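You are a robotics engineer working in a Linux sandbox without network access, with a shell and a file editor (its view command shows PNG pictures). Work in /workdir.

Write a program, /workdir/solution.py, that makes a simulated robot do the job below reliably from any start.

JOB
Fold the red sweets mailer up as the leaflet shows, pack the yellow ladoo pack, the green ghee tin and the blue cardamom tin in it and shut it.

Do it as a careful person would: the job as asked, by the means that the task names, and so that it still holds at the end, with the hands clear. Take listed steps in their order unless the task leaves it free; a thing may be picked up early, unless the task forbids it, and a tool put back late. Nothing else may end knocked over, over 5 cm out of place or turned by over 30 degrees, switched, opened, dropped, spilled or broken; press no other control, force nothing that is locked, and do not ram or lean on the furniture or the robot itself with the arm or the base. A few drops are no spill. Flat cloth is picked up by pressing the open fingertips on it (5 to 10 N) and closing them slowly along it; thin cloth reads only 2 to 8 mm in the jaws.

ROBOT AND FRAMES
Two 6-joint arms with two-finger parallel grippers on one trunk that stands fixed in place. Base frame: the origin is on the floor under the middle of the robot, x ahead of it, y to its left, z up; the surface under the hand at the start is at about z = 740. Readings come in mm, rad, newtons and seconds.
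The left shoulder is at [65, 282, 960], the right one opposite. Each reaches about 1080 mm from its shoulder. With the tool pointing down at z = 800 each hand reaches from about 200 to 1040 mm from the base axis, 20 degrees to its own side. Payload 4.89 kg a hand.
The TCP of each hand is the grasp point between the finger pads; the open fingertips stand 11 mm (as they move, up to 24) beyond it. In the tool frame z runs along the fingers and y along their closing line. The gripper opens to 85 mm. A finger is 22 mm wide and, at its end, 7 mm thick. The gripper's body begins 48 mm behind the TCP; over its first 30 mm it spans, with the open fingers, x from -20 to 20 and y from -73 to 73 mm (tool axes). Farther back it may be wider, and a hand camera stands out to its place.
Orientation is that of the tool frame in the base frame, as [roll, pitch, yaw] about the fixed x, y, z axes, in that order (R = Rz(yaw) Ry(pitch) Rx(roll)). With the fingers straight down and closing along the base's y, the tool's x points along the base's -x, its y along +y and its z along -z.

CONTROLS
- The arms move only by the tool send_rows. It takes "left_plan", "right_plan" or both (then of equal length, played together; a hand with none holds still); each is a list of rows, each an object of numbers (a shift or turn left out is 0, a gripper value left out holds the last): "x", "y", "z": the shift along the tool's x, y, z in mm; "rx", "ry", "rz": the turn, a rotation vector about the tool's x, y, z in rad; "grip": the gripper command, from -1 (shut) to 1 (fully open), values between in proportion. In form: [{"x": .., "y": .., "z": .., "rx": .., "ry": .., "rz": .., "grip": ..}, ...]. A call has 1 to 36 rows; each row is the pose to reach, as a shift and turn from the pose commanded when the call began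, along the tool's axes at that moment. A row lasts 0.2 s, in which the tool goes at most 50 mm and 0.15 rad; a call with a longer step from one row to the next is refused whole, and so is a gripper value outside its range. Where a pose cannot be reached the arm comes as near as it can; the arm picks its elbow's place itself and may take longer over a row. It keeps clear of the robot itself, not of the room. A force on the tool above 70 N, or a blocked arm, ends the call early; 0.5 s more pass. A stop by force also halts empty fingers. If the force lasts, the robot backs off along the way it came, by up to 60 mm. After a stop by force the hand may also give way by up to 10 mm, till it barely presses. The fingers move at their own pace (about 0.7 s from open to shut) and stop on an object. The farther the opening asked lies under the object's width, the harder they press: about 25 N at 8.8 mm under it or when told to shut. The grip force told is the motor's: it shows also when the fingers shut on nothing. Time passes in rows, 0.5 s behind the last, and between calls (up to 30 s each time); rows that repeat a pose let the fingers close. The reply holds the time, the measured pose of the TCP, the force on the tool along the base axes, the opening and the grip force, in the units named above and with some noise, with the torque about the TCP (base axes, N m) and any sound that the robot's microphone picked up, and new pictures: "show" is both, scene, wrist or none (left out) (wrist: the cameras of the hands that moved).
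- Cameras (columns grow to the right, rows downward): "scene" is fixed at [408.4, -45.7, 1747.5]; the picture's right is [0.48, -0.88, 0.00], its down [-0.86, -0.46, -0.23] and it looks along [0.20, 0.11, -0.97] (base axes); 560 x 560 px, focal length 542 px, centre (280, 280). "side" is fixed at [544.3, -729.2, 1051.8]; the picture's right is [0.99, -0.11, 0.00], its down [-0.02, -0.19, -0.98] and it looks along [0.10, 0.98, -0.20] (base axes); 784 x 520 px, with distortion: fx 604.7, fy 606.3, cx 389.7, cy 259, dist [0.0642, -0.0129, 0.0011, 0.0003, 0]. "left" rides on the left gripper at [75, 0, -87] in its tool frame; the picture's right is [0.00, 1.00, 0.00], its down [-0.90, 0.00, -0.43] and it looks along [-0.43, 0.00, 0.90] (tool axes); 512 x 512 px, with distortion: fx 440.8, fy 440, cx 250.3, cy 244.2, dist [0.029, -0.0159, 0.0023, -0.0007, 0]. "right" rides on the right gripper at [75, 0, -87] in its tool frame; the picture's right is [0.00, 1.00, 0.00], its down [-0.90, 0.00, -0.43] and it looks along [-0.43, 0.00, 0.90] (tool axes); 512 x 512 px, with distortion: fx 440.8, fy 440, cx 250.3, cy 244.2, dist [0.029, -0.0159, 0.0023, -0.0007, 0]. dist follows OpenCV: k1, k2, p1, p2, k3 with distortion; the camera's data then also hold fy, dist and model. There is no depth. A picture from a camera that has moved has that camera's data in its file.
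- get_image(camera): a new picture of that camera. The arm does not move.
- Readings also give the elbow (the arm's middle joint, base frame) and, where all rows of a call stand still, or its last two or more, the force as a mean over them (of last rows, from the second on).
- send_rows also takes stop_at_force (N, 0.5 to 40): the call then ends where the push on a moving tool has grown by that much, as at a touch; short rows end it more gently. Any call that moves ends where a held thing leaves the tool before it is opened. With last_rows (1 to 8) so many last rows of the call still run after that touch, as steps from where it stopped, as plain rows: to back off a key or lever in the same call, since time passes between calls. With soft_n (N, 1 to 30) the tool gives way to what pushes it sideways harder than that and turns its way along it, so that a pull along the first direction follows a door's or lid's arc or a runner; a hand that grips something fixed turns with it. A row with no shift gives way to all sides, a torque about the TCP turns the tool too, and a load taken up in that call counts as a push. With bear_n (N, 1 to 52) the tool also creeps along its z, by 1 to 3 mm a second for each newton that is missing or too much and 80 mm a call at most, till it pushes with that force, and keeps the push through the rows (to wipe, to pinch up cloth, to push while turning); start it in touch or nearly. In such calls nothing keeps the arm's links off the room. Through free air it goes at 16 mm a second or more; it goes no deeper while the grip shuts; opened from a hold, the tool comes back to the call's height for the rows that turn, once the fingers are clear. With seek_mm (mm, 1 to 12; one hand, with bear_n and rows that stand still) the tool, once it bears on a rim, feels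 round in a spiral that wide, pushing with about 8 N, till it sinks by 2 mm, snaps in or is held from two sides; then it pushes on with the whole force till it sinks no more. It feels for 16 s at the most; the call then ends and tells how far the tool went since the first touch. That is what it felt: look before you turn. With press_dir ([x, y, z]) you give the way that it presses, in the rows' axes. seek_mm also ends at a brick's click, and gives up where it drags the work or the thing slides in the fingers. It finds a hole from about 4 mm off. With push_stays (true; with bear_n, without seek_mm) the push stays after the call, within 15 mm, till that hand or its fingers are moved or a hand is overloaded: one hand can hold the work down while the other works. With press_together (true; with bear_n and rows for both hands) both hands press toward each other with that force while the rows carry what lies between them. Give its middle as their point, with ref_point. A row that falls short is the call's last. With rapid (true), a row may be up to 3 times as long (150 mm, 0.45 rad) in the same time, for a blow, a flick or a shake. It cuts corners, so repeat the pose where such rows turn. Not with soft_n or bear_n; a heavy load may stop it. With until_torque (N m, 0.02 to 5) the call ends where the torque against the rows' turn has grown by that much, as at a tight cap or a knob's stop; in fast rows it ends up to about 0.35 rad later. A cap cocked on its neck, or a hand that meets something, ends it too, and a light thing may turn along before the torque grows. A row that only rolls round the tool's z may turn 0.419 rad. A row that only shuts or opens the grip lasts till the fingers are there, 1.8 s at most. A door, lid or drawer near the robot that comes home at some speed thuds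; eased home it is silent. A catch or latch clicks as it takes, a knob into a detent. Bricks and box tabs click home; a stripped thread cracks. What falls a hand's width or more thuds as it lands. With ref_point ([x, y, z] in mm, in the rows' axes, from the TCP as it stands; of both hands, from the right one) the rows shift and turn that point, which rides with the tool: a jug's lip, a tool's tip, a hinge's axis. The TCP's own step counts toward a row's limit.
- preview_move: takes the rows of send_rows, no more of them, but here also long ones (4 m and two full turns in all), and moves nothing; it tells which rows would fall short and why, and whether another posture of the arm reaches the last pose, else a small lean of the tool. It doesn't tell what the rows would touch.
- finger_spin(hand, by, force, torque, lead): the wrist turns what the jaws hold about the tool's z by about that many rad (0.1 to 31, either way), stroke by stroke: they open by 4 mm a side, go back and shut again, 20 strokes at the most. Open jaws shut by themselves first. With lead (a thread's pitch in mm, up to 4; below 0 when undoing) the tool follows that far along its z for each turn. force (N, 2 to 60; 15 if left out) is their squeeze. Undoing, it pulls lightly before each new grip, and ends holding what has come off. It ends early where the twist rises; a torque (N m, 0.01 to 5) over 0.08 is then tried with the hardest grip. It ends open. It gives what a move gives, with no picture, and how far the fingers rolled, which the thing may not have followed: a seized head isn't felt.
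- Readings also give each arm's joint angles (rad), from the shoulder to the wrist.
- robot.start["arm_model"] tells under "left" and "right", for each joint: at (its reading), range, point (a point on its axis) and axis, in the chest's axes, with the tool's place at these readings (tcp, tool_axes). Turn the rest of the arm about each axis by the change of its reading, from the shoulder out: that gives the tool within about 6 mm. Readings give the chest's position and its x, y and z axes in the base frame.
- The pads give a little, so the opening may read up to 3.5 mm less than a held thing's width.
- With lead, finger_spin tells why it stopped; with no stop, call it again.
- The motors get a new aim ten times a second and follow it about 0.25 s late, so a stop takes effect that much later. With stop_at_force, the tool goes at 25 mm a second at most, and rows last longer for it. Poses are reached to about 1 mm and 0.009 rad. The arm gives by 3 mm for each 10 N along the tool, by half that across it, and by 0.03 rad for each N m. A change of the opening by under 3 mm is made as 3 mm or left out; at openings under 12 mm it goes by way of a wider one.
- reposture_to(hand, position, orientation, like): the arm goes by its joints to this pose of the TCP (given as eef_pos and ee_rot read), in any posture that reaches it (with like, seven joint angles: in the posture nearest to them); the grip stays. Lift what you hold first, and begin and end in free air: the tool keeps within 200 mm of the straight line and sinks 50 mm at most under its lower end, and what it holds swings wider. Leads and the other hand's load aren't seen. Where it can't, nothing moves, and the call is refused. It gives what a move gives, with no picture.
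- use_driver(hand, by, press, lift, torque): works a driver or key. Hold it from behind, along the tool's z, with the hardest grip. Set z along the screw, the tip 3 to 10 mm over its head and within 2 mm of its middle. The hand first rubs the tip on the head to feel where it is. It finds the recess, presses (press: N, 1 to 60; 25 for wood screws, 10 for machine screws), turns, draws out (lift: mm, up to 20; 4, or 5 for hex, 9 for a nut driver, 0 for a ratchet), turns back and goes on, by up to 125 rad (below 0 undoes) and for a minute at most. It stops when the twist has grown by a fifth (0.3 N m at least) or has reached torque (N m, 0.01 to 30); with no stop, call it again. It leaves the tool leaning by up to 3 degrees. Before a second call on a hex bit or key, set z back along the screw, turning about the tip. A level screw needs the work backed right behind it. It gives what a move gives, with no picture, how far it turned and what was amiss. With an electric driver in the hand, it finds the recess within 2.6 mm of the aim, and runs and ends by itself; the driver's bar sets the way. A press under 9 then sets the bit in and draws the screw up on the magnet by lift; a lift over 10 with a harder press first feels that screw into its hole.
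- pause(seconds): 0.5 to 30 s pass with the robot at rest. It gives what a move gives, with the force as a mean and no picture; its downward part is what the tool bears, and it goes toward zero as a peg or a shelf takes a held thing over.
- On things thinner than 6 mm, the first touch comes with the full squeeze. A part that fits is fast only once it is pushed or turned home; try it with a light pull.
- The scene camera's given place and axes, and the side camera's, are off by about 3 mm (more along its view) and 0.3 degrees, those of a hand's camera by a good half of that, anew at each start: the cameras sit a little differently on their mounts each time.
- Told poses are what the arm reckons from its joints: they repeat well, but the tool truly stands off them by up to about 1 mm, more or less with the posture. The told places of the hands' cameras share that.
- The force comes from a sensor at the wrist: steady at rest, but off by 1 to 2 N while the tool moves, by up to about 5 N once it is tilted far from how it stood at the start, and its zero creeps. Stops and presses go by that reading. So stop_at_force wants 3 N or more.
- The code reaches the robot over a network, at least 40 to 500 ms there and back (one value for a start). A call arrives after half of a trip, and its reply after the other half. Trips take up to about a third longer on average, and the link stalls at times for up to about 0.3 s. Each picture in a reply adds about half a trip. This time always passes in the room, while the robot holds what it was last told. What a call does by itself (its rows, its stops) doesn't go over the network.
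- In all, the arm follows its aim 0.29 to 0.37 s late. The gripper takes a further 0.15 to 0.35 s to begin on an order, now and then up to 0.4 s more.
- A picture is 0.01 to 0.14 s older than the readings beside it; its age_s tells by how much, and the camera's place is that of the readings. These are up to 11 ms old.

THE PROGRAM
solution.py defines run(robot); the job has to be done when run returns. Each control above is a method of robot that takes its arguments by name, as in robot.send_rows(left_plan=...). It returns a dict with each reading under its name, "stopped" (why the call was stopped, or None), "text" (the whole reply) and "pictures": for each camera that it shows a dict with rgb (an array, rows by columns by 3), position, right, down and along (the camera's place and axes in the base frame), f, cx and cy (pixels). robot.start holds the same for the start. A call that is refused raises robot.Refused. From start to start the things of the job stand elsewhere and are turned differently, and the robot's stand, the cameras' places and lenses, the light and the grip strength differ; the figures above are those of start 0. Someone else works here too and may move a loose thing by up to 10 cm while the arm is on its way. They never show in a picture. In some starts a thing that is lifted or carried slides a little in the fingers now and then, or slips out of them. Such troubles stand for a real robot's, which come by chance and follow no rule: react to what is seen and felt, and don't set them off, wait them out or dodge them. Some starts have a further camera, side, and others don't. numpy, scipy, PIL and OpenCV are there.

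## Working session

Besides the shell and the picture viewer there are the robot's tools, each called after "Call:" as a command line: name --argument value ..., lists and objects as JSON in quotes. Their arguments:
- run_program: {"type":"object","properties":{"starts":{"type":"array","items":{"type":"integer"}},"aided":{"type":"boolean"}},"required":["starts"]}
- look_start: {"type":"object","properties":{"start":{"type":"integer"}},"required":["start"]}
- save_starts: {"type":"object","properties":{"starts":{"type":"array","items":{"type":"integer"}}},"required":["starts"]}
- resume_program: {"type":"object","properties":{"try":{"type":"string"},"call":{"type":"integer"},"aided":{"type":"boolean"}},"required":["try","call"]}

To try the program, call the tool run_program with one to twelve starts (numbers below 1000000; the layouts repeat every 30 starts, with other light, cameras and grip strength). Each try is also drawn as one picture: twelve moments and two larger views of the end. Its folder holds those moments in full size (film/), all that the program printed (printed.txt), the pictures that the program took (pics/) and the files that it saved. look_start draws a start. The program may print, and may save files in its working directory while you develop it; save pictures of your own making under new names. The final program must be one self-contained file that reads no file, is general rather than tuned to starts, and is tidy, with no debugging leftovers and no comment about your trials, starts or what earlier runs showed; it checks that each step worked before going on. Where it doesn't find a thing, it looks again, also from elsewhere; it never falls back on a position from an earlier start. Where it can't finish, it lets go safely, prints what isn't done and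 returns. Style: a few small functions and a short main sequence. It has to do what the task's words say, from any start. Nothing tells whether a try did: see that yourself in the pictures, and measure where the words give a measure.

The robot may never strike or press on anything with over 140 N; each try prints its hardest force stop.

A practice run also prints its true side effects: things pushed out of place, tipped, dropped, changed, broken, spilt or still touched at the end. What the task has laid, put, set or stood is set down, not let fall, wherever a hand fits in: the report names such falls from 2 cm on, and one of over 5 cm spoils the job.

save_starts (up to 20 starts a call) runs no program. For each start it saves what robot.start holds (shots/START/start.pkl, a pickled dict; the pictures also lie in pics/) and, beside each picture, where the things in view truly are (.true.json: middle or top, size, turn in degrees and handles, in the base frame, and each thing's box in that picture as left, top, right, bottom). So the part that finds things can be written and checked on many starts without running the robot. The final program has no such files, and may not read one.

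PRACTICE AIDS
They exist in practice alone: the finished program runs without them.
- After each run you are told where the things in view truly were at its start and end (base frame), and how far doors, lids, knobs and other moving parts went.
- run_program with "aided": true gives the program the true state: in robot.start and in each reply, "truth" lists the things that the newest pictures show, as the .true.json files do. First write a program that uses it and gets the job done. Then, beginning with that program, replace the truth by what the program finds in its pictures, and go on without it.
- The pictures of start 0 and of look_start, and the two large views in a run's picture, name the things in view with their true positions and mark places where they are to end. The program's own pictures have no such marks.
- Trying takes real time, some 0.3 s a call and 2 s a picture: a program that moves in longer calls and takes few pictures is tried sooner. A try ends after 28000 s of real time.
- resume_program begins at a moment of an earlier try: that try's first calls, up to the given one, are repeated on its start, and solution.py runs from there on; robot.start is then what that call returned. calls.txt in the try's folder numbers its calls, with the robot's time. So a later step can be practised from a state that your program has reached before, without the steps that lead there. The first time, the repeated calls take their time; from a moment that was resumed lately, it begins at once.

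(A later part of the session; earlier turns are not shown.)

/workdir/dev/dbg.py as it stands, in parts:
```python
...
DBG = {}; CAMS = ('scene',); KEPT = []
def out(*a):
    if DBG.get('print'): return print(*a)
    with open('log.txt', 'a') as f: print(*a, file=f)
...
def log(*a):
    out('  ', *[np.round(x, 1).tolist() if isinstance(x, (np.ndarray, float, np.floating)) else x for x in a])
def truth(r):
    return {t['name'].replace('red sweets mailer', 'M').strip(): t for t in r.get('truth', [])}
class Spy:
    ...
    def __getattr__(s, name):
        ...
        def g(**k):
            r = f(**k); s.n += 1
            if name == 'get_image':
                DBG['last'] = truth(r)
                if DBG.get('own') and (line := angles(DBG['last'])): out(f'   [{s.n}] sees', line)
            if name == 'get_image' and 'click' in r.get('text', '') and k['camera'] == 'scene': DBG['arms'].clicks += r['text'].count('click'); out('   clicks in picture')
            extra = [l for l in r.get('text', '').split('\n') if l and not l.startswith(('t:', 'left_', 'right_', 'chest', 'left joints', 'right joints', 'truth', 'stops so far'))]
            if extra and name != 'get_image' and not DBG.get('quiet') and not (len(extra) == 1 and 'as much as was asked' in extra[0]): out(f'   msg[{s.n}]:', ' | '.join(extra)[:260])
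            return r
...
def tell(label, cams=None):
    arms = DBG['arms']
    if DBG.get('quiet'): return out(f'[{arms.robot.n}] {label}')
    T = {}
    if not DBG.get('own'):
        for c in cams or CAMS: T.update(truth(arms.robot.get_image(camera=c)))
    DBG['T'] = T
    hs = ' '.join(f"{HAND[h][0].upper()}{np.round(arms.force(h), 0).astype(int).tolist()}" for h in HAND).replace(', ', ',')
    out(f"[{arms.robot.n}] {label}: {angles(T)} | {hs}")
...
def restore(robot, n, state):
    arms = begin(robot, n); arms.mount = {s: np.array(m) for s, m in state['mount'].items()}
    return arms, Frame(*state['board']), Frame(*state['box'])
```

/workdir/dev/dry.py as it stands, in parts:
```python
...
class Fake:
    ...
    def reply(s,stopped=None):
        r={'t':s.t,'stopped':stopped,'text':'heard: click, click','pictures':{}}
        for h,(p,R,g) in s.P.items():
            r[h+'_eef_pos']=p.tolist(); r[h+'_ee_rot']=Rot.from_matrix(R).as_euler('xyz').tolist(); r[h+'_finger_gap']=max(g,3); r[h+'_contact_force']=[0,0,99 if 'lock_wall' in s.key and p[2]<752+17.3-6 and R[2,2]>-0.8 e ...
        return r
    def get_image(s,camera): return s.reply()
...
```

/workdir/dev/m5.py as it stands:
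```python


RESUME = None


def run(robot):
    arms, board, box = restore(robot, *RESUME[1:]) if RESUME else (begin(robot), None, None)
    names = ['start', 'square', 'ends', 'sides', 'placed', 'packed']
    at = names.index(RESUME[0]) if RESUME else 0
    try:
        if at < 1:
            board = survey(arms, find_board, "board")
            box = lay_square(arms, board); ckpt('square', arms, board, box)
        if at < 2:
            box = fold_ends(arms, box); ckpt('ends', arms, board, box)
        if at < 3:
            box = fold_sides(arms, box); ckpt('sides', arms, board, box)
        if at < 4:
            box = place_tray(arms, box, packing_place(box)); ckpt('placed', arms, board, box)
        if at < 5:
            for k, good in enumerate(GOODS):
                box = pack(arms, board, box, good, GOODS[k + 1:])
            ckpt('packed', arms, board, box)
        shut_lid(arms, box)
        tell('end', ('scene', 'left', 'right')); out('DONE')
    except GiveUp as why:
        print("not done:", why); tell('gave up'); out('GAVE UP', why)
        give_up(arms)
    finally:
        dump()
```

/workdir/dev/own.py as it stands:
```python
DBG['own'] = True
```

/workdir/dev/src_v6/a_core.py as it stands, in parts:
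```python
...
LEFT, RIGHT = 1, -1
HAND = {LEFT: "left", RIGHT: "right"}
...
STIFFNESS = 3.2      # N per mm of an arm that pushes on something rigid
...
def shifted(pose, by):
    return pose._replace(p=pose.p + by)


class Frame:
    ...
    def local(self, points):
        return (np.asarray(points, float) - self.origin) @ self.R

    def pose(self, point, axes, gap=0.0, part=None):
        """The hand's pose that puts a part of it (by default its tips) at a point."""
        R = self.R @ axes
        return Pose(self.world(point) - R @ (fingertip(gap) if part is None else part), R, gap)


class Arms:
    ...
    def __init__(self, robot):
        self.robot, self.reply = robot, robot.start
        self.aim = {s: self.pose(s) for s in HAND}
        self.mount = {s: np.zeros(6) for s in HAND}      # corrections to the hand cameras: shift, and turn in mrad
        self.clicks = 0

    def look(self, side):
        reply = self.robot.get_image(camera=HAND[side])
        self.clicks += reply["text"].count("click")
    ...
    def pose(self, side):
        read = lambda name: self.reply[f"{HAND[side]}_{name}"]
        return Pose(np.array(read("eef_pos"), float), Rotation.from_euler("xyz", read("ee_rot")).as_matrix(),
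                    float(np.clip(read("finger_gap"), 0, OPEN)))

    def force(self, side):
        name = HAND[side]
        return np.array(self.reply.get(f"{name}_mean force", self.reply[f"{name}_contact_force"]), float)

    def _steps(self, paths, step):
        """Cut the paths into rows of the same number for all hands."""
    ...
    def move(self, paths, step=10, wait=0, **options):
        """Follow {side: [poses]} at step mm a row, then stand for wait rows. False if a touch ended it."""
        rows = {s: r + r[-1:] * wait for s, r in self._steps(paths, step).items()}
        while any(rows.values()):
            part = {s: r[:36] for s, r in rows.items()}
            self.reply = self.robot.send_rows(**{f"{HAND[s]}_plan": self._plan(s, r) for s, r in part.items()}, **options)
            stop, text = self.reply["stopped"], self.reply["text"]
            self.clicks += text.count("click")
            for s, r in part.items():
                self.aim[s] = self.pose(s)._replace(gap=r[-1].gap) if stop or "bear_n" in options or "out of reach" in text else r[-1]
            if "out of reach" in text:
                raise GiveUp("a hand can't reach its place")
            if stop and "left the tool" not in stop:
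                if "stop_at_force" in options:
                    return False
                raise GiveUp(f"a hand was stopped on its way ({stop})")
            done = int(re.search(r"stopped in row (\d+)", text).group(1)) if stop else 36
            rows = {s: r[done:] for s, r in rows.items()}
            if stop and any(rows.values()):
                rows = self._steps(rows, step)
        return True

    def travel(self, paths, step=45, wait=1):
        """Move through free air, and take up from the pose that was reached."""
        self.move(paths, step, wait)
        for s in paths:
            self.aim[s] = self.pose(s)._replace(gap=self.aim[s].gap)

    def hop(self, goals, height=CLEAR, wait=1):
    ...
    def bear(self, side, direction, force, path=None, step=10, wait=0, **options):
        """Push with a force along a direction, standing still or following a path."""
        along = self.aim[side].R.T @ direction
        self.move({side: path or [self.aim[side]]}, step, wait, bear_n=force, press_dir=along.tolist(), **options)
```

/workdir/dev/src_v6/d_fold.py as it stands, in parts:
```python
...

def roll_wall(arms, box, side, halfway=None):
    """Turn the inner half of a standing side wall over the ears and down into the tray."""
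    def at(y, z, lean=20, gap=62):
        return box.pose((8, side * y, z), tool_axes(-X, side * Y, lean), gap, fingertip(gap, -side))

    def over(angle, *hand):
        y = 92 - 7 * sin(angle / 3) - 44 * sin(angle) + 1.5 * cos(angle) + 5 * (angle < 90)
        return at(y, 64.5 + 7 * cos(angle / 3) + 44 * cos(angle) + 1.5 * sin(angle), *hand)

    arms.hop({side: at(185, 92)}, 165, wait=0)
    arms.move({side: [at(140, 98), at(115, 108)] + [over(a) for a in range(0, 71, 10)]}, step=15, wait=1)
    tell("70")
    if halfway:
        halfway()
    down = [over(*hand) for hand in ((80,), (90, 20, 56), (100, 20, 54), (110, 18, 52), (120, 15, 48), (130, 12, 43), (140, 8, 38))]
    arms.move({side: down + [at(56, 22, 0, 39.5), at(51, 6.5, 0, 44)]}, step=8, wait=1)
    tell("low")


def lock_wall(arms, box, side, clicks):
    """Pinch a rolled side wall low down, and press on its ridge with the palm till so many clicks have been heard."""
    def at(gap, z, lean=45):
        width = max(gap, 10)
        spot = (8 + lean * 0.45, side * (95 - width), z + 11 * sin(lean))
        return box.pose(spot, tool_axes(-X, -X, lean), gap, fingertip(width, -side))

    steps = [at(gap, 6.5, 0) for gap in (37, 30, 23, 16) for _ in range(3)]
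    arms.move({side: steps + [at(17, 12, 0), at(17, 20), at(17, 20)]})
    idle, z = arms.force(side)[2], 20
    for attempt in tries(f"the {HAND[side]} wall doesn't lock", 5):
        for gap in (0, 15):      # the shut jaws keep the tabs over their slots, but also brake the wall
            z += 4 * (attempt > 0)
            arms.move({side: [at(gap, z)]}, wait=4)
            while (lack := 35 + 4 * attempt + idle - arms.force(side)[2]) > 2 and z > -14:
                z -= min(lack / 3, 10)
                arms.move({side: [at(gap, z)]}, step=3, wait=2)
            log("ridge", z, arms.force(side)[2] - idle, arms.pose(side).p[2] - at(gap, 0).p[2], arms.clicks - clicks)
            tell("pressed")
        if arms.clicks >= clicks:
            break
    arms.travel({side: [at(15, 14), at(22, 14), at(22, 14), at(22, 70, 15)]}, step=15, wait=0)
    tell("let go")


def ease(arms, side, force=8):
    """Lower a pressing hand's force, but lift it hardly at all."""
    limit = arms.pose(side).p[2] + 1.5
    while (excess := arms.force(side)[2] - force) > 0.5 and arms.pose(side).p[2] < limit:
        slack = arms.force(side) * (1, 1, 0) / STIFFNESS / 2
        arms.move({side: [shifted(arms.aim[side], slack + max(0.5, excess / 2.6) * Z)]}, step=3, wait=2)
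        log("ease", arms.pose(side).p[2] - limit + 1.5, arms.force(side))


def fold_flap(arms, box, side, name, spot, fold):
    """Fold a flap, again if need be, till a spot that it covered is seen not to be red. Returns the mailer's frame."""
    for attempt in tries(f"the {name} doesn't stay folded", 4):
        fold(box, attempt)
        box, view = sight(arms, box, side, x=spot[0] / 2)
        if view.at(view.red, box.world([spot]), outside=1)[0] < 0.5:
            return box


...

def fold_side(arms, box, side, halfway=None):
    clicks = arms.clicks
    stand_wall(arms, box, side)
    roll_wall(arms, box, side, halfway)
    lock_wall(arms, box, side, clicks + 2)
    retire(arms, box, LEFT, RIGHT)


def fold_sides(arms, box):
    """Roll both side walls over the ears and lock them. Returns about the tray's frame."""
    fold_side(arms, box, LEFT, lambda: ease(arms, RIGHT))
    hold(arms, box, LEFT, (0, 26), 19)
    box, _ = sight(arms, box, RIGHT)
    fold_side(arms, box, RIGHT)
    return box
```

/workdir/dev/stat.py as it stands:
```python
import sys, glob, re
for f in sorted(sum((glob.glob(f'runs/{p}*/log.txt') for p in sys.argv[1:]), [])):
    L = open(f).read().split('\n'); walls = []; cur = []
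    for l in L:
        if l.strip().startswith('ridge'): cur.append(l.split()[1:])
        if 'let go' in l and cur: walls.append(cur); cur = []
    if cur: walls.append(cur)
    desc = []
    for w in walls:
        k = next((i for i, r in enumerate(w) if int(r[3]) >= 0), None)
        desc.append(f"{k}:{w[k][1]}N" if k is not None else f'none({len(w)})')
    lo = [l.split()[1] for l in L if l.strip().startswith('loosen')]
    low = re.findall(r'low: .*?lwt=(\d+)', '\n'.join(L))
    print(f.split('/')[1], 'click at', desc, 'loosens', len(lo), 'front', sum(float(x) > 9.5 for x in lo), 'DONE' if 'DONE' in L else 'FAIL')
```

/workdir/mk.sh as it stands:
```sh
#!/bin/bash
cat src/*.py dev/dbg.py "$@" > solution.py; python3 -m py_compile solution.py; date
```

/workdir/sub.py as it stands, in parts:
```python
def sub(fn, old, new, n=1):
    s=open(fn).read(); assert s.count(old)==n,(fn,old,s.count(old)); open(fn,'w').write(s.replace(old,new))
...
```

```bash
cd /workdir; grep CKPT runs/066_start96/log.txt | cut -c1-300; sed -n 85,92p runs/066_start96/log.txt | cut -c1-200; cat sub.py
cat > p_.py <<'E'
from sub import *
sub(A, '''        self.clicks = 0

''', '''        self.clicks = 0
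        self.pressing = {}       # the force with which a hand was left holding the mailer down

''')
sub(A, '''        rows = {s: r + r[-1:] * wait for s, r in self._steps(paths, step).items()}
''', '''        rows = {s: r + r[-1:] * wait for s, r in self._steps(paths, step).items()}
        self.pressing = {s: force for s, force in self.pressing.items() if s not in paths}
        holders = dict(self.pressing)
''')
sub(A, '''            if stop and "left the tool" not in stop:
''', '''            if jolted := [s for s in holders if stop and f"({HAND[s]} hand)" in stop]:      # as by a flap that snaps back
                self.aim[jolted[0]] = self.pose(jolted[0])
                self.bear(jolted[0], -Z, holders.pop(jolted[0]), wait=4, push_stays=True)
            elif stop and "left the tool" not in stop:
''')
sub(A, '''press_dir=along.tolist(), **options)
''', '''press_dir=along.tolist(), **options)
        if "push_stays" in options:
            self.pressing[side] = force
''')
E
python3 p_.py; sed -n 120,150p src/a_core.py
```

```text
CKPT square 26 {'t': 40.2, 'mount': {1: [1.01, -1.16, -0.88, -0.18, 0.17, -0.87], -1: [0.39, 1.96, 2.68, -1.46, 0.63, 0.47]}, 'board': ([577.0, 111.0, 752.0], 0.0), 'box': ([512.9, 192.8, 752.0], 3.17)}
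CKPT ends 140 {'t': 266.2, 'mount': {1: [1.01, -1.16, -0.88, -0.18, 0.17, -0.87], -1: [0.39, 1.96, 2.68, -1.46, 0.63, 0.47]}, 'board': ([577.0, 111.0, 752.0], 0.0), 'box': ([513.1, 190.5, 752.0], 4.09)}
CKPT sides 234 {'t': 454.1, 'mount': {1: [1.01, -1.16, -0.88, -0.18, 0.17, -0.87], -1: [0.39, 1.96, 2.68, -1.46, 0.63, 0.47]}, 'board': ([577.0, 111.0, 752.0], 0.0), 'box': ([512.9, 191.2, 752.0], 3.16)}
CKPT placed 245 {'t': 475.1, 'mount': {1: [1.01, -1.16, -0.88, -0.18, 0.17, -0.87], -1: [0.39, 1.96, 2.68, -1.46, 0.63, 0.47]}, 'board': ([577.0, 111.0, 752.0], 0.0), 'box': ([577.2, 144.0, 752.0], -0.55)}
CKPT packed 311 {'t': 602.6, 'mount': {1: [1.01, -1.16, -0.88, -0.18, 0.17, -0.87], -1: [0.39, 1.96, 2.68, -1.46, 0.63, 0.47]}, 'board': ([577.0, 111.0, 752.0], 0.0), 'box': ([578.8, 144.1, 752.0], -0.2)}
   sunk [0.0, 0.0, -0.4]
[133] drawn:  | L[1,-5,0] R[-1,0,6]
   ears at [-0.1, -87.4, 43.7]
   [140] sees M[513,191,753] y-86.0 t0 bw=92 fw=92 lid=-24 rbe=91 rfe=96
   fit 98.7 [41.9, 34.1]
   [140] Frame((513.1,190.5,752),4.09) error 0.1 -0.5 0.1
CKPT ends 140 {'t': 266.2, 'mount': {1: [1.01, -1.16, -0.88, -0.18, 0.17, -0.87], -1: [0.39, 1.96, 2.68, -1.46, 0.63, 0.47]}, 'board': ([577.0, 111.0, 752.0], 0.0), 'box': ([513.1, 190.5, 752.0], 4.09
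   loosen 5.5 [-0.3, -2.7, -0.4]
def sub(fn, old, new, n=1):
    s=open(fn).read(); assert s.count(old)==n,(fn,old,s.count(old)); open(fn,'w').write(s.replace(old,new))
def between(fn, start, end, new):
    s=open(fn).read(); i=s.index(start); j=s.index(end,i) if end else len(s); open(fn,'w').write(s[:i]+new+s[j:])
A,B,C,D,E,F=['src/'+n+'.py' for n in 'a_core b_see c_place d_fold e_pack f_lid'.split()]
            for s, (a, b, spin) in legs.items():
                rows[s] += [Pose(a.p + (b.p - a.p) * k / n, a.R @ Rotation.from_rotvec(spin.as_rotvec() * k / n).as_matrix(), b.gap)
                            for k in range(1, n + 1)]
        return {s: r[1:] for s, r in rows.items()}

    def _plan(self, side, poses):
        p, R, _ = self.aim[side]
        return [dict(zip(("x", "y", "z", "rx", "ry", "rz", "grip"), map(float, (
            *R.T @ (q.p - p), *Rotation.from_matrix(R.T @ q.R).as_rotvec(), 2 * q.gap / OPEN - 1)))) for q in poses]

    def move(self, paths, step=10, wait=0, **options):
        """Follow {side: [poses]} at step mm a row, then stand for wait rows. False if a touch ended it."""
        rows = {s: r + r[-1:] * wait for s, r in self._steps(paths, step).items()}
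        self.pressing = {s: force for s, force in self.pressing.items() if s not in paths}
        holders = dict(self.pressing)
        while any(rows.values()):
            part = {s: r[:36] for s, r in rows.items()}
            self.reply = self.robot.send_rows(**{f"{HAND[s]}_plan": self._plan(s, r) for s, r in part.items()}, **options)
            stop, text = self.reply["stopped"], self.reply["text"]
            self.clicks += text.count("click")
            for s, r in part.items():
                self.aim[s] = self.pose(s)._replace(gap=r[-1].gap) if stop or "bear_n" in options or "out of reach" in text else r[-1]
            if "out of reach" in text:
                raise GiveUp("a hand can't reach its place")
            if jolted := [s for s in holders if stop and f"({HAND[s]} hand)" in stop]:      # as by a flap that snaps back
                self.aim[jolted[0]] = self.pose(jolted[0])
                self.bear(jolted[0], -Z, holders.pop(jolted[0]), wait=4, push_stays=True)
            elif stop and "left the tool" not in stop:
                if "stop_at_force" in options:
                    return False
                raise GiveUp(f"a hand was stopped on its way ({stop})")
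```

```bash
cd /workdir; cat > p_.py <<'E'
from sub import *
sub(A, '''            if jolted := [s for s in holders if stop and f"({HAND[s]} hand)" in stop]:      # as by a flap that snaps back
                self.aim[jolted[0]] = self.pose(jolted[0])
                self.bear(jolted[0], -Z, holders.pop(jolted[0]), wait=4, push_stays=True)
''', '''            if jolted := next((s for s in holders if stop and f"({HAND[s]} hand)" in stop), None):
                self.take_up(jolted)      # a flap that snaps back makes the holding hand give way
                self.bear(jolted, -Z, holders.pop(jolted), wait=4, push_stays=True)
''')
sub(A, '''    def travel(self, paths, step=45, wait=1):
        """Move through free air, and take up from the pose that was reached."""
        self.move(paths, step, wait)
        for s in paths:
            self.aim[s] = self.pose(s)._replace(gap=self.aim[s].gap)
''', '''    def take_up(self, *sides):
        """Go on from the poses that hands have reached."""
        for s in sides:
            self.aim[s] = self.pose(s)._replace(gap=self.aim[s].gap)

    def travel(self, paths, step=45, wait=1):
        """Move through free air."""
        self.move(paths, step, wait)
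        self.take_up(*paths)
''')
E
python3 p_.py
cat > dev/t5.py <<'E'


def state(arms, box, label):
    tell(label, ('scene', 'right', 'left'))
    out('       R', np.round(box.local(arms.pose(RIGHT).p), 1), 'gap', round(arms.pose(RIGHT).gap, 1), 't', round(arms.reply['t']))


def run(robot):
    arms, board, box = restore(robot, 159, {'mount': {1: [1.01, -1.16, -0.88, -0.18, 0.17, -0.87], -1: [0.39, 1.96, 2.68, -1.46, 0.63, 0.47]}, 'board': ([577.0, 111.0, 752.0], 0.0), 'box': ([513.1, 190.5, 752.0], 4.09)})
    arms.aim[RIGHT] = shifted(arms.aim[RIGHT]._replace(gap=0.0), -8 / 1.6 * Z)
    DBG['only'] = ('fw', 'bw', 'low', 'lwt', 'liw', 'rfe', 'rbe', 'lfe', 'lbe'); DBG['digits'] = 1
    global CAMS
    CAMS = ('scene', 'right', 'left')
    try:
        state(arms, box, 'low')
        arms.take_up(RIGHT); arms.move({RIGHT: [shifted(arms.aim[RIGHT], 8 * Z)]}, wait=2)
        state(arms, box, 'lifted')
        lock_wall(arms, box, LEFT, 2); state(arms, box, 'locked')
    except GiveUp as why:
        print(why)
E
./mk.sh dev/t5.py
```

```text
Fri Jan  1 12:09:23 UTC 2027
```

Call:
resume_program --try "066_start96" --call 159 --aided true

```text
start 96: the program ran to its end; ended at 352 s after 46 calls; force stops 0; side effects: mailer right front ear is still touched; mailer right back ear is still touched; picture: runs/069_start96/film.png
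truly, at the start (base frame, mm): red sweets mailer middle [481.0, 203.0, 753.0], turned -79.0 degrees; yellow ladoo pack middle [660.0, -119.0, 770.0], turned -103.0 degrees; red sweets mailer inside top [485.0, 204.0, 755.0], turned -79.0 degrees; green ghee tin middle [457.0, -211.0, 770.0], turned 139.0 degrees; blue cardamom tin middle [439.0, -107.0, 767.0], turned 79.0 degrees; red sweets mailer left lid wing middle [638.0, 341.0, 753.0], turned to 0.0 degrees (shut 90.0, open 0.0); red sweets mailer left back ear middle [547.0, 334.0, 753.0], turned to 0.0 degrees (shut 90.0, open 0.0); red sweets mailer lid middle [658.0, 237.0, 753.0], turned to 0.0 degrees (shut 90.0, open 0.0); red sweets mailer tuck flap middle [741.0, 253.0, 753.0], turned to 0.0 degrees (shut 90.0, open 0.0); red sweets mailer back wall middle [570.0, 220.0, 753.0], turned to -0.0 degrees (shut 90.0, open 0.0); red sweets mailer left outer wall middle [458.0, 326.0, 753.0], turned to 0.0 degrees (shut 90.0, open 0.0); red sweets mailer left wall top middle [451.0, 360.0, 753.0], turned to -0.0 degrees (shut 90.0, open 0.0); red sweets mailer left inner wall middle [444.0, 393.0, 753.0], turned to -0.0 degrees (shut 90.0, open 0.0); red sweets mailer right lid wing middle [678.0, 134.0, 753.0], turned to 0.0 degrees (shut 90.0, open 0.0); red sweets mailer right back ear middle [591.0, 106.0, 753.0], turned to 0.0 degrees (shut 90.0, open 0.0); pale packing board middle [578.0, 116.0, 746.0], turned -90.0 degrees
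truly, at the end (base frame, mm): red sweets mailer middle [510.0, 182.0, 765.0], turned -86.0 degrees; yellow ladoo pack middle [660.0, -119.0, 770.0], turned -103.0 degrees; red sweets mailer inside top [514.0, 183.0, 766.0], turned -86.0 degrees; green ghee tin middle [457.0, -211.0, 770.0], turned 139.0 degrees; blue cardamom tin middle [439.0, -107.0, 767.0], turned 79.0 degrees; red sweets mailer left wall top middle [511.0, 275.0, 824.0], turned to 88.5 degrees (shut 90.0, open 0.0); red sweets mailer right front ear middle [484.0, 101.0, 805.0], turned to 110.5 degrees (shut 90.0, open 0.0); red sweets mailer right back ear middle [556.0, 102.0, 796.0], turned to 102.2 degrees (shut 90.0, open 0.0); red sweets mailer left inner wall middle [507.0, 270.0, 793.0], turned to 90.9 degrees (shut 90.0, open 0.0); red sweets mailer left outer wall middle [507.0, 277.0, 792.0], turned to 89.5 degrees (shut 90.0, open 0.0); red sweets mailer left back ear middle [542.0, 276.0, 789.0], turned to 89.5 degrees (shut 90.0, open 0.0); red sweets mailer left front ear middle [473.0, 271.0, 797.0], turned to 89.5 degrees (shut 90.0, open 0.0); red sweets mailer right outer wall middle [519.0, 58.0, 771.0], turned to 0.7 degrees (shut 90.0, open 0.0); red sweets mailer right wall top middle [522.0, 23.0, 772.0], turned to 0.0 degrees (shut 90.0, open 0.0); red sweets mailer left lid wing middle [606.0, 299.0, 862.0], turned to 0.0 degrees (shut 90.0, open 0.0); pale packing board middle [578.0, 116.0, 746.0], turned -90.0 degrees
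truly, parts that move: red sweets mailer left lid wing turns from 90 (shut) to 0 (open) degrees: 0 at the start, 0 to 0 on the way, 0 at the end; red sweets mailer left back ear turns from 90 (shut) to 0 (open) degrees: 0 at the start, 0 to 170.4 on the way, 89.5 at the end; red sweets mailer lid turns from 90 (shut) to 0 (open) degrees: 0 at the start, -50.9 to 0 on the way, -23.6 at the end; red sweets mailer tuck flap turns from 90 (shut) to 0 (open) degrees: 0 at the start, -0.4 to 0 on the way, -0.4 at the end; red sweets mailer back wall turns from 90 (shut) to 0 (open) degrees: -0 at the start, -0 to 92.3 on the way, 84.1 at the end; red sweets mailer left outer wall turns from 90 (shut) to 0 (open) degrees: 0 at the start, 0 to 90.4 on the way, 89.5 at the end; red sweets mailer left wall top turns from 90 (shut) to 0 (open) degrees: -0 at the start, -0 to 89.5 on the way, 88.5 at the end; red sweets mailer left inner wall turns from 90 (shut) to 0 (open) degrees: -0 at the start, -0 to 125 on the way, 90.9 at the end
```

```bash
cd /workdir; d=$(ls -d runs/*_start96 | tail -1); echo $d; cut -c1-260 $d/log.txt
```

```text
runs/069_start96
[162] low: M[513,189,753] y-86.0 t0 bw=91.5 lbe=89.5 lfe=90.4 liw=125.0 low=89.3 lwt=16.1 rbe=92.0 rfe=96.7 | L[-1,0,11] R[1,0,8]
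       R [ -0.8 -86.   69.4] gap 0.0 t 310
[166] lifted: M[513,190,753] y-86.0 t0 bw=78.1 lbe=90.5 lfe=90.4 liw=124.4 low=90.4 lwt=16.7 rbe=90.4 rfe=95.1 | L[0,0,6] R[0,0,0]
       R [ -1.5 -87.4  72.7] gap 0.0 t 311
   ridge -10.1 33.5 22.4 -2
[180] pressed: M[526,194,769] y-87.0 t15 bw=81.5 lbe=90.0 lfe=89.9 liw=120.9 low=90.4 lwt=57.5 rbe=93.6 rfe=99.5 | L[5,-3,57] R[-2,4,0]
   ridge -10.1 39.9 20.5 -2
[184] pressed: M[525,192,766] y-87.0 t11 bw=82.1 lbe=90.5 lfe=90.4 liw=110.2 low=90.4 lwt=65.1 rbe=94.7 rfe=100.2 | L[16,1,63] R[-1,3,-4]
   ridge -14.8 43.9 19.7 -2
[191] pressed: M[523,192,767] y-87.0 t11 bw=82.5 lbe=89.6 lfe=89.6 liw=109.9 low=90.0 lwt=70.2 rbe=95.3 rfe=101.5 | L[10,-6,67] R[-1,3,-1]
   msg[192]: heard: click, click
   ridge -15.1 35.2 13.2 0
[198] pressed: M[516,188,761] y-87.0 t5 bw=84.1 lbe=90.1 lfe=90.1 liw=90.9 low=90.4 lwt=89.5 rbe=96.5 rfe=102.8 | L[24,2,58] R[-2,4,-3]
[202] let go: M[510,182,765] y-86.0 t8 lbe=89.5 lfe=89.5 liw=90.9 low=89.5 lwt=88.5 rbe=102.2 rfe=110.5 | L[1,-2,-2] R[0,0,0]
[205] locked: M[510,182,765] y-86.0 t8 lbe=89.5 lfe=89.5 liw=90.9 low=89.5 lwt=88.5 rbe=102.2 rfe=110.5 | L[1,-2,-2] R[0,0,0]
       R [ -1.7 -86.8  72.8] gap 0.0 t 352
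```

```bash
cd /workdir
cat > p_.py <<'E'
from sub import *
i = open(D).read()
ease = i[i.index('def ease('):i.index('def fold_flap(')]
sub(D, ease, '')
sub(D, 'def roll_wall(arms, box, side, halfway=None):', '''def ease(arms, side, force, lift):
    """Lower a pressing hand's force, but lift it by no more than about so much."""
    limit = arms.pose(side).p[2] + lift
    while (excess := arms.force(side)[2] - force) > 0.5 and arms.pose(side).p[2] < limit:
        slack = arms.force(side) * (1, 1, 0) / STIFFNESS / 2
        arms.move({side: [shifted(arms.aim[side], slack + max(0.5, excess / 2.6) * Z)]}, step=3, wait=2)
        log("ease", arms.pose(side).p[2] - limit + lift, arms.force(side))


def roll_wall(arms, box, side):''')
sub(D, '''    if halfway:
        halfway()
''', '''    if side == LEFT:      # the end walls, which the right hand holds in, have to let it pass
        ease(arms, RIGHT, 8, 1.5)
''')
sub(D, '''            tell("pressed")
        if arms.clicks''', '''            tell("pressed")
            if side == LEFT and (attempt, gap) == (0, 0):      # from now on the rolled wall holds the ears down
                ease(arms, RIGHT, 1.5, 2.5)
                tell("eased")
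        if arms.clicks''')
sub(D, '''def fold_side(arms, box, side, halfway=None):''', '''def fold_side(arms, box, side):''')
sub(D, '''    roll_wall(arms, box, side, halfway)''', '''    roll_wall(arms, box, side)''')
sub(D, '''    fold_side(arms, box, LEFT, lambda: ease(arms, RIGHT))''', '''    fold_side(arms, box, LEFT)''')
sub('dev/t5.py', '''        arms.take_up(RIGHT); arms.move({RIGHT: [shifted(arms.aim[RIGHT], 8 * Z)]}, wait=2)
        state(arms, box, 'lifted')
''', '')
E
python3 p_.py; ./mk.sh dev/t5.py
```

```text
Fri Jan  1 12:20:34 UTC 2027
```

Call:
resume_program --try "066_start96" --call 159 --aided true

```text
start 96: the program ran to its end; ended at 371 s after 70 calls; force stops 0; side effects: mailer right front ear is still touched; mailer left roll is still touched; picture: runs/070_start96/film.png
truly, at the start (base frame, mm): red sweets mailer middle [481.0, 203.0, 753.0], turned -79.0 degrees; yellow ladoo pack middle [660.0, -119.0, 770.0], turned -103.0 degrees; red sweets mailer inside top [485.0, 204.0, 755.0], turned -79.0 degrees; green ghee tin middle [457.0, -211.0, 770.0], turned 139.0 degrees; blue cardamom tin middle [439.0, -107.0, 767.0], turned 79.0 degrees; red sweets mailer left lid wing middle [638.0, 341.0, 753.0], turned to 0.0 degrees (shut 90.0, open 0.0); red sweets mailer left back ear middle [547.0, 334.0, 753.0], turned to 0.0 degrees (shut 90.0, open 0.0); red sweets mailer lid middle [658.0, 237.0, 753.0], turned to 0.0 degrees (shut 90.0, open 0.0); red sweets mailer tuck flap middle [741.0, 253.0, 753.0], turned to 0.0 degrees (shut 90.0, open 0.0); red sweets mailer back wall middle [570.0, 220.0, 753.0], turned to -0.0 degrees (shut 90.0, open 0.0); red sweets mailer left outer wall middle [458.0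, 326.0, 753.0], turned to 0.0 degrees (shut 90.0, open 0.0); red sweets mailer left wall top middle [451.0, 360.0, 753.0], turned to -0.0 degrees (shut 90.0, open 0.0); red sweets mailer left inner wall middle [444.0, 393.0, 753.0], turned to -0.0 degrees (shut 90.0, open 0.0); red sweets mailer right lid wing middle [678.0, 134.0, 753.0], turned to 0.0 degrees (shut 90.0, open 0.0); red sweets mailer right back ear middle [591.0, 106.0, 753.0], turned to 0.0 degrees (shut 90.0, open 0.0); pale packing board middle [578.0, 116.0, 746.0], turned -90.0 degrees
truly, at the end (base frame, mm): red sweets mailer middle [514.0, 192.0, 753.0], turned -87.0 degrees; yellow ladoo pack middle [660.0, -119.0, 770.0], turned -103.0 degrees; red sweets mailer inside top [518.0, 192.0, 755.0], turned -87.0 degrees; green ghee tin middle [458.0, -211.0, 770.0], turned 139.0 degrees; blue cardamom tin middle [439.0, -107.0, 767.0], turned 79.0 degrees; red sweets mailer left inner wall middle [509.0, 278.0, 785.0], turned to 86.3 degrees (shut 90.0, open 0.0); red sweets mailer left outer wall middle [509.0, 284.0, 785.0], turned to 90.4 degrees (shut 90.0, open 0.0); red sweets mailer left wall top middle [509.0, 281.0, 816.0], turned to 94.1 degrees (shut 90.0, open 0.0); red sweets mailer left back ear middle [544.0, 283.0, 785.0], turned to 90.0 degrees (shut 90.0, open 0.0); red sweets mailer left front ear middle [477.0, 280.0, 783.0], turned to 90.0 degrees (shut 90.0, open 0.0); red sweets mailer right front ear middle [486.0, 100.0, 783.0], turned to 90.2 degrees (shut 90.0, open 0.0); red sweets mailer right back ear middle [552.0, 103.0, 785.0], turned to 89.1 degrees (shut 90.0, open 0.0); red sweets mailer right outer wall middle [520.0, 67.0, 754.0], turned to 0.1 degrees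 (shut 90.0, open 0.0); pale packing board middle [578.0, 116.0, 746.0], turned -90.0 degrees; red sweets mailer right wall top middle [521.0, 32.0, 754.0], turned to -0.0 degrees (shut 90.0, open 0.0); red sweets mailer right lid wing middle [607.0, 91.0, 869.0], turned to 0.0 degrees (shut 90.0, open 0.0)
truly, parts that move: red sweets mailer left lid wing turns from 90 (shut) to 0 (open) degrees: 0 at the start, 0 to 0 on the way, 0 at the end; red sweets mailer left back ear turns from 90 (shut) to 0 (open) degrees: 0 at the start, 0 to 90.2 on the way, 90 at the end; red sweets mailer lid turns from 90 (shut) to 0 (open) degrees: 0 at the start, 0 to 0 on the way, 0 at the end; red sweets mailer tuck flap turns from 90 (shut) to 0 (open) degrees: 0 at the start, 0 to 0 on the way, 0 at the end; red sweets mailer back wall turns from 90 (shut) to 0 (open) degrees: -0 at the start, -0 to 91.5 on the way, 91.5 at the end; red sweets mailer left outer wall turns from 90 (shut) to 0 (open) degrees: 0 at the start, 0 to 90.5 on the way, 90.4 at the end; red sweets mailer left wall top turns from 90 (shut) to 0 (open) degrees: -0 at the start, -0 to 94.9 on the way, 94.1 at the end; red sweets mailer left inner wall turns from 90 (shut) to 0 (open) degrees: -0 at the start, -0 to 128 on the way, 86.3 at the end
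the left wall doesn't lock
```

```bash
cd /workdir; d=$(ls -d runs/*_start96 | tail -1); echo $d; cut -c1-260 $d/log.txt
```

```text
runs/070_start96
[162] low: M[513,189,753] y-86.0 t0 bw=91.5 lbe=89.5 lfe=90.4 liw=125.0 low=89.3 lwt=16.1 rbe=92.0 rfe=96.7 | L[-1,0,11] R[1,0,8]
       R [ -0.8 -86.   69.4] gap 0.0 t 310
   ridge 5.9 33.9 16.8 -2
[169] pressed: M[514,194,753] y-87.0 t0 lbe=90.0 lfe=90.0 liw=119.4 low=90.4 lwt=60.2 rbe=89.4 rfe=92.6 | L[3,-1,39] R[1,0,8]
   ease 0.3 [2.4, -0.1, 5.2]
   ease 0.8 [0.6, 0.0, 2.4]
   ease 0.9 [-0.8, -0.3, 2.9]
   ease 1.1 [-1.6, -0.1, 2.7]
   ease 1.4 [-0.5, 0.4, 1.3]
[177] eased: M[514,193,754] y-87.0 t0 lbe=89.5 lfe=89.5 liw=98.1 low=89.7 lwt=82.3 rbe=89.1 rfe=92.4 | L[3,-3,34] R[0,0,1]
   ridge 2.9 33.5 12.2 -2
[182] pressed: M[513,192,753] y-87.0 t0 lbe=90.2 lfe=90.1 liw=86.9 low=90.4 lwt=93.5 rbe=89.2 rfe=92.6 | L[3,0,38] R[0,0,0]
   ridge -0.8 37.7 11.5 -2
[189] pressed: M[514,192,754] y-87.0 t0 lbe=89.5 lfe=89.5 liw=85.6 low=89.6 lwt=94.9 rbe=89.2 rfe=91.6 | L[6,-3,43] R[1,0,1]
   ridge 1.0 37.2 12.0 -2
[194] pressed: M[514,192,753] y-87.0 t0 lbe=90.1 lfe=90.0 liw=86.2 low=90.4 lwt=94.2 rbe=89.1 rfe=91.7 | L[5,1,42] R[0,0,1]
   ridge -1.1 42.2 11.6 -2
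[200] pressed: M[513,192,754] y-87.0 t0 lbe=89.5 lfe=89.5 liw=85.7 low=89.7 lwt=94.7 rbe=89.1 rfe=90.6 | L[1,-4,47] R[1,0,0]
   ridge -0.3 42.0 11.5 -2
[205] pressed: M[513,192,753] y-87.0 t0 lbe=90.1 lfe=90.0 liw=86.2 low=90.4 lwt=94.2 rbe=89.1 rfe=90.6 | L[3,1,47] R[0,0,0]
   ridge -2.8 46.2 11.6 -2
[211] pressed: M[513,192,754] y-87.0 t0 lbe=89.5 lfe=89.5 liw=85.8 low=89.6 lwt=94.7 rbe=89.1 rfe=90.2 | L[0,-4,51] R[0,0,1]
   ridge -1.6 45.9 11.6 -2
[216] pressed: M[513,192,753] y-87.0 t0 lbe=90.0 lfe=90.0 liw=86.2 low=90.4 lwt=94.2 rbe=89.1 rfe=90.2 | L[1,0,51] R[0,0,0]
   ridge -14.9 44.4 12.2 -2
[225] pressed: M[513,192,754] y-87.0 t0 lbe=89.5 lfe=89.5 liw=85.6 low=89.6 lwt=94.8 rbe=89.1 rfe=90.0 | L[-8,-6,49] R[1,0,1]
   ridge -10.9 58.8 12.0 -2
[229] pressed: M[514,192,753] y-87.0 t0 lbe=90.0 lfe=90.0 liw=86.3 low=90.4 lwt=94.1 rbe=89.1 rfe=90.2 | L[0,0,64] R[0,0,0]
```

```bash
cd /workdir; cat > p_.py <<'E'
from sub import *
sub('dev/t5.py', '''        state(arms, box, 'low')
        lock_wall(arms, box, LEFT, 2); state''', '''        DBG['own'] = True
        lock_wall(arms, box, LEFT, 2); DBG['own'] = False; state''')
sub('dev/dbg.py', '''if name == 'get_image' and 'click' in r.get('text', '') and k['camera'] == 'scene': DBG['arms'].clicks += r['text'].count('click'); out('   clicks in picture')''', '''if name == 'get_image' and 'click' in r.get('text', ''): out('   clicks in picture')''')
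sub('dev/dbg.py', '''        for c in cams or CAMS: T.update(truth(arms.robot.get_image(camera=c)))''', '''        for c in cams or CAMS: r = arms.robot.get_image(camera=c); T.update(truth(r)); arms.clicks += r['text'].count('click')''')
E
python3 p_.py; ./mk.sh dev/t5.py
```

```text
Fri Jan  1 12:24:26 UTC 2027
```

Call:
resume_program --try "066_start96" --call 159 --aided true

```text
start 96: the program ran to its end; ended at 335 s after 16 calls; force stops 0; side effects: mailer right front ear is still touched; picture: runs/071_start96/film.png
truly, at the start (base frame, mm): red sweets mailer middle [481.0, 203.0, 753.0], turned -79.0 degrees; yellow ladoo pack middle [660.0, -119.0, 770.0], turned -103.0 degrees; red sweets mailer inside top [485.0, 204.0, 755.0], turned -79.0 degrees; green ghee tin middle [457.0, -211.0, 770.0], turned 139.0 degrees; blue cardamom tin middle [439.0, -107.0, 767.0], turned 79.0 degrees; red sweets mailer left lid wing middle [638.0, 341.0, 753.0], turned to 0.0 degrees (shut 90.0, open 0.0); red sweets mailer left back ear middle [547.0, 334.0, 753.0], turned to 0.0 degrees (shut 90.0, open 0.0); red sweets mailer lid middle [658.0, 237.0, 753.0], turned to 0.0 degrees (shut 90.0, open 0.0); red sweets mailer tuck flap middle [741.0, 253.0, 753.0], turned to 0.0 degrees (shut 90.0, open 0.0); red sweets mailer back wall middle [570.0, 220.0, 753.0], turned to -0.0 degrees (shut 90.0, open 0.0); red sweets mailer left outer wall middle [458.0, 326.0, 753.0], turned to 0.0 degrees (shut 90.0, open 0.0); red sweets mailer left wall top middle [451.0, 360.0, 753.0], turned to -0.0 degrees (shut 90.0, open 0.0); red sweets mailer left inner wall middle [444.0, 393.0, 753.0], turned to -0.0 degrees (shut 90.0, open 0.0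); red sweets mailer right lid wing middle [678.0, 134.0, 753.0], turned to 0.0 degrees (shut 90.0, open 0.0); red sweets mailer right back ear middle [591.0, 106.0, 753.0], turned to 0.0 degrees (shut 90.0, open 0.0); pale packing board middle [578.0, 116.0, 746.0], turned -90.0 degrees
truly, at the end (base frame, mm): red sweets mailer middle [515.0, 188.0, 753.0], turned -88.0 degrees; yellow ladoo pack middle [660.0, -119.0, 770.0], turned -103.0 degrees; red sweets mailer inside top [519.0, 189.0, 755.0], turned -88.0 degrees; green ghee tin middle [457.0, -211.0, 770.0], turned 139.0 degrees; blue cardamom tin middle [439.0, -107.0, 767.0], turned 79.0 degrees; red sweets mailer left wall top middle [511.0, 279.0, 817.0], turned to 87.4 degrees (shut 90.0, open 0.0); red sweets mailer right front ear middle [487.0, 99.0, 783.0], turned to 94.7 degrees (shut 90.0, open 0.0); red sweets mailer right back ear middle [554.0, 100.0, 785.0], turned to 88.8 degrees (shut 90.0, open 0.0); red sweets mailer left inner wall middle [512.0, 275.0, 786.0], turned to 92.0 degrees (shut 90.0, open 0.0); red sweets mailer left outer wall middle [511.0, 282.0, 785.0], turned to 89.6 degrees (shut 90.0, open 0.0); red sweets mailer left back ear middle [546.0, 280.0, 785.0], turned to 89.5 degrees (shut 90.0, open 0.0); red sweets mailer left front ear middle [479.0, 277.0, 783.0], turned to 89.5 degrees (shut 90.0, open 0.0); red sweets mailer right outer wall middle [521.0, 64.0, 754.0], turned to 0.4 degrees (shut 90.0, open 0.0); red sweets mailer left lid wing middle [599.0, 297.0, 868.0], turned to 0.0 degrees (shut 90.0, open 0.0); pale packing board middle [578.0, 116.0, 746.0], turned -90.0 degrees; red sweets mailer right wall top middle [522.0, 29.0, 754.0], turned to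 -0.0 degrees (shut 90.0, open 0.0)
truly, parts that move: red sweets mailer left lid wing turns from 90 (shut) to 0 (open) degrees: 0 at the start, 0 to 0 on the way, 0 at the end; red sweets mailer left back ear turns from 90 (shut) to 0 (open) degrees: 0 at the start, 0 to 90.1 on the way, 89.5 at the end; red sweets mailer lid turns from 90 (shut) to 0 (open) degrees: 0 at the start, 0 to 0 on the way, 0 at the end; red sweets mailer tuck flap turns from 90 (shut) to 0 (open) degrees: 0 at the start, 0 to 0 on the way, 0 at the end; red sweets mailer back wall turns from 90 (shut) to 0 (open) degrees: -0 at the start, -0 to 91.5 on the way, 83.4 at the end; red sweets mailer left outer wall turns from 90 (shut) to 0 (open) degrees: 0 at the start, 0 to 90.5 on the way, 89.6 at the end; red sweets mailer left wall top turns from 90 (shut) to 0 (open) degrees: -0 at the start, -0 to 87.9 on the way, 87.4 at the end; red sweets mailer left inner wall turns from 90 (shut) to 0 (open) degrees: -0 at the start, -0 to 127.6 on the way, 92 at the end
```

```bash
cd /workdir; d=$(ls -d runs/*_start96 | tail -1); echo $d; cut -c1-260 $d/log.txt
```

```text
runs/071_start96
   ridge 4.9 34.2 15.7 -2
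[164] pressed:  | L[3,-3,39] R[1,1,8]
   ease 0.3 [2.5, 0.4, 3.7]
   ease 0.5 [0.2, 0.1, 4.3]
   ease 0.5 [-0.4, 0.1, 2.7]
   ease 0.6 [0.6, 0.3, 2.6]
   ease 1.3 [0.3, 0.4, 1.2]
[169] eased:  | L[2,-3,38] R[0,0,1]
   msg[170]: heard: click, click
   ridge 3.4 33.3 12.4 0
[171] pressed:  | L[4,1,38] R[0,0,1]
[172] let go:  | L[0,-1,-1] R[0,0,1]
[175] locked: M[515,188,753] y-88.0 t0 lbe=89.5 lfe=89.5 liw=92.0 low=89.6 lwt=87.4 rbe=88.8 rfe=94.7 | L[0,-1,-1] R[0,0,1]
       R [ -0.9 -86.6  70.7] gap 0.0 t 335
```

```bash
cd /workdir; ./mk.sh dev/m5.py dev/own.py
```

```text
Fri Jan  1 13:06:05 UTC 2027
```

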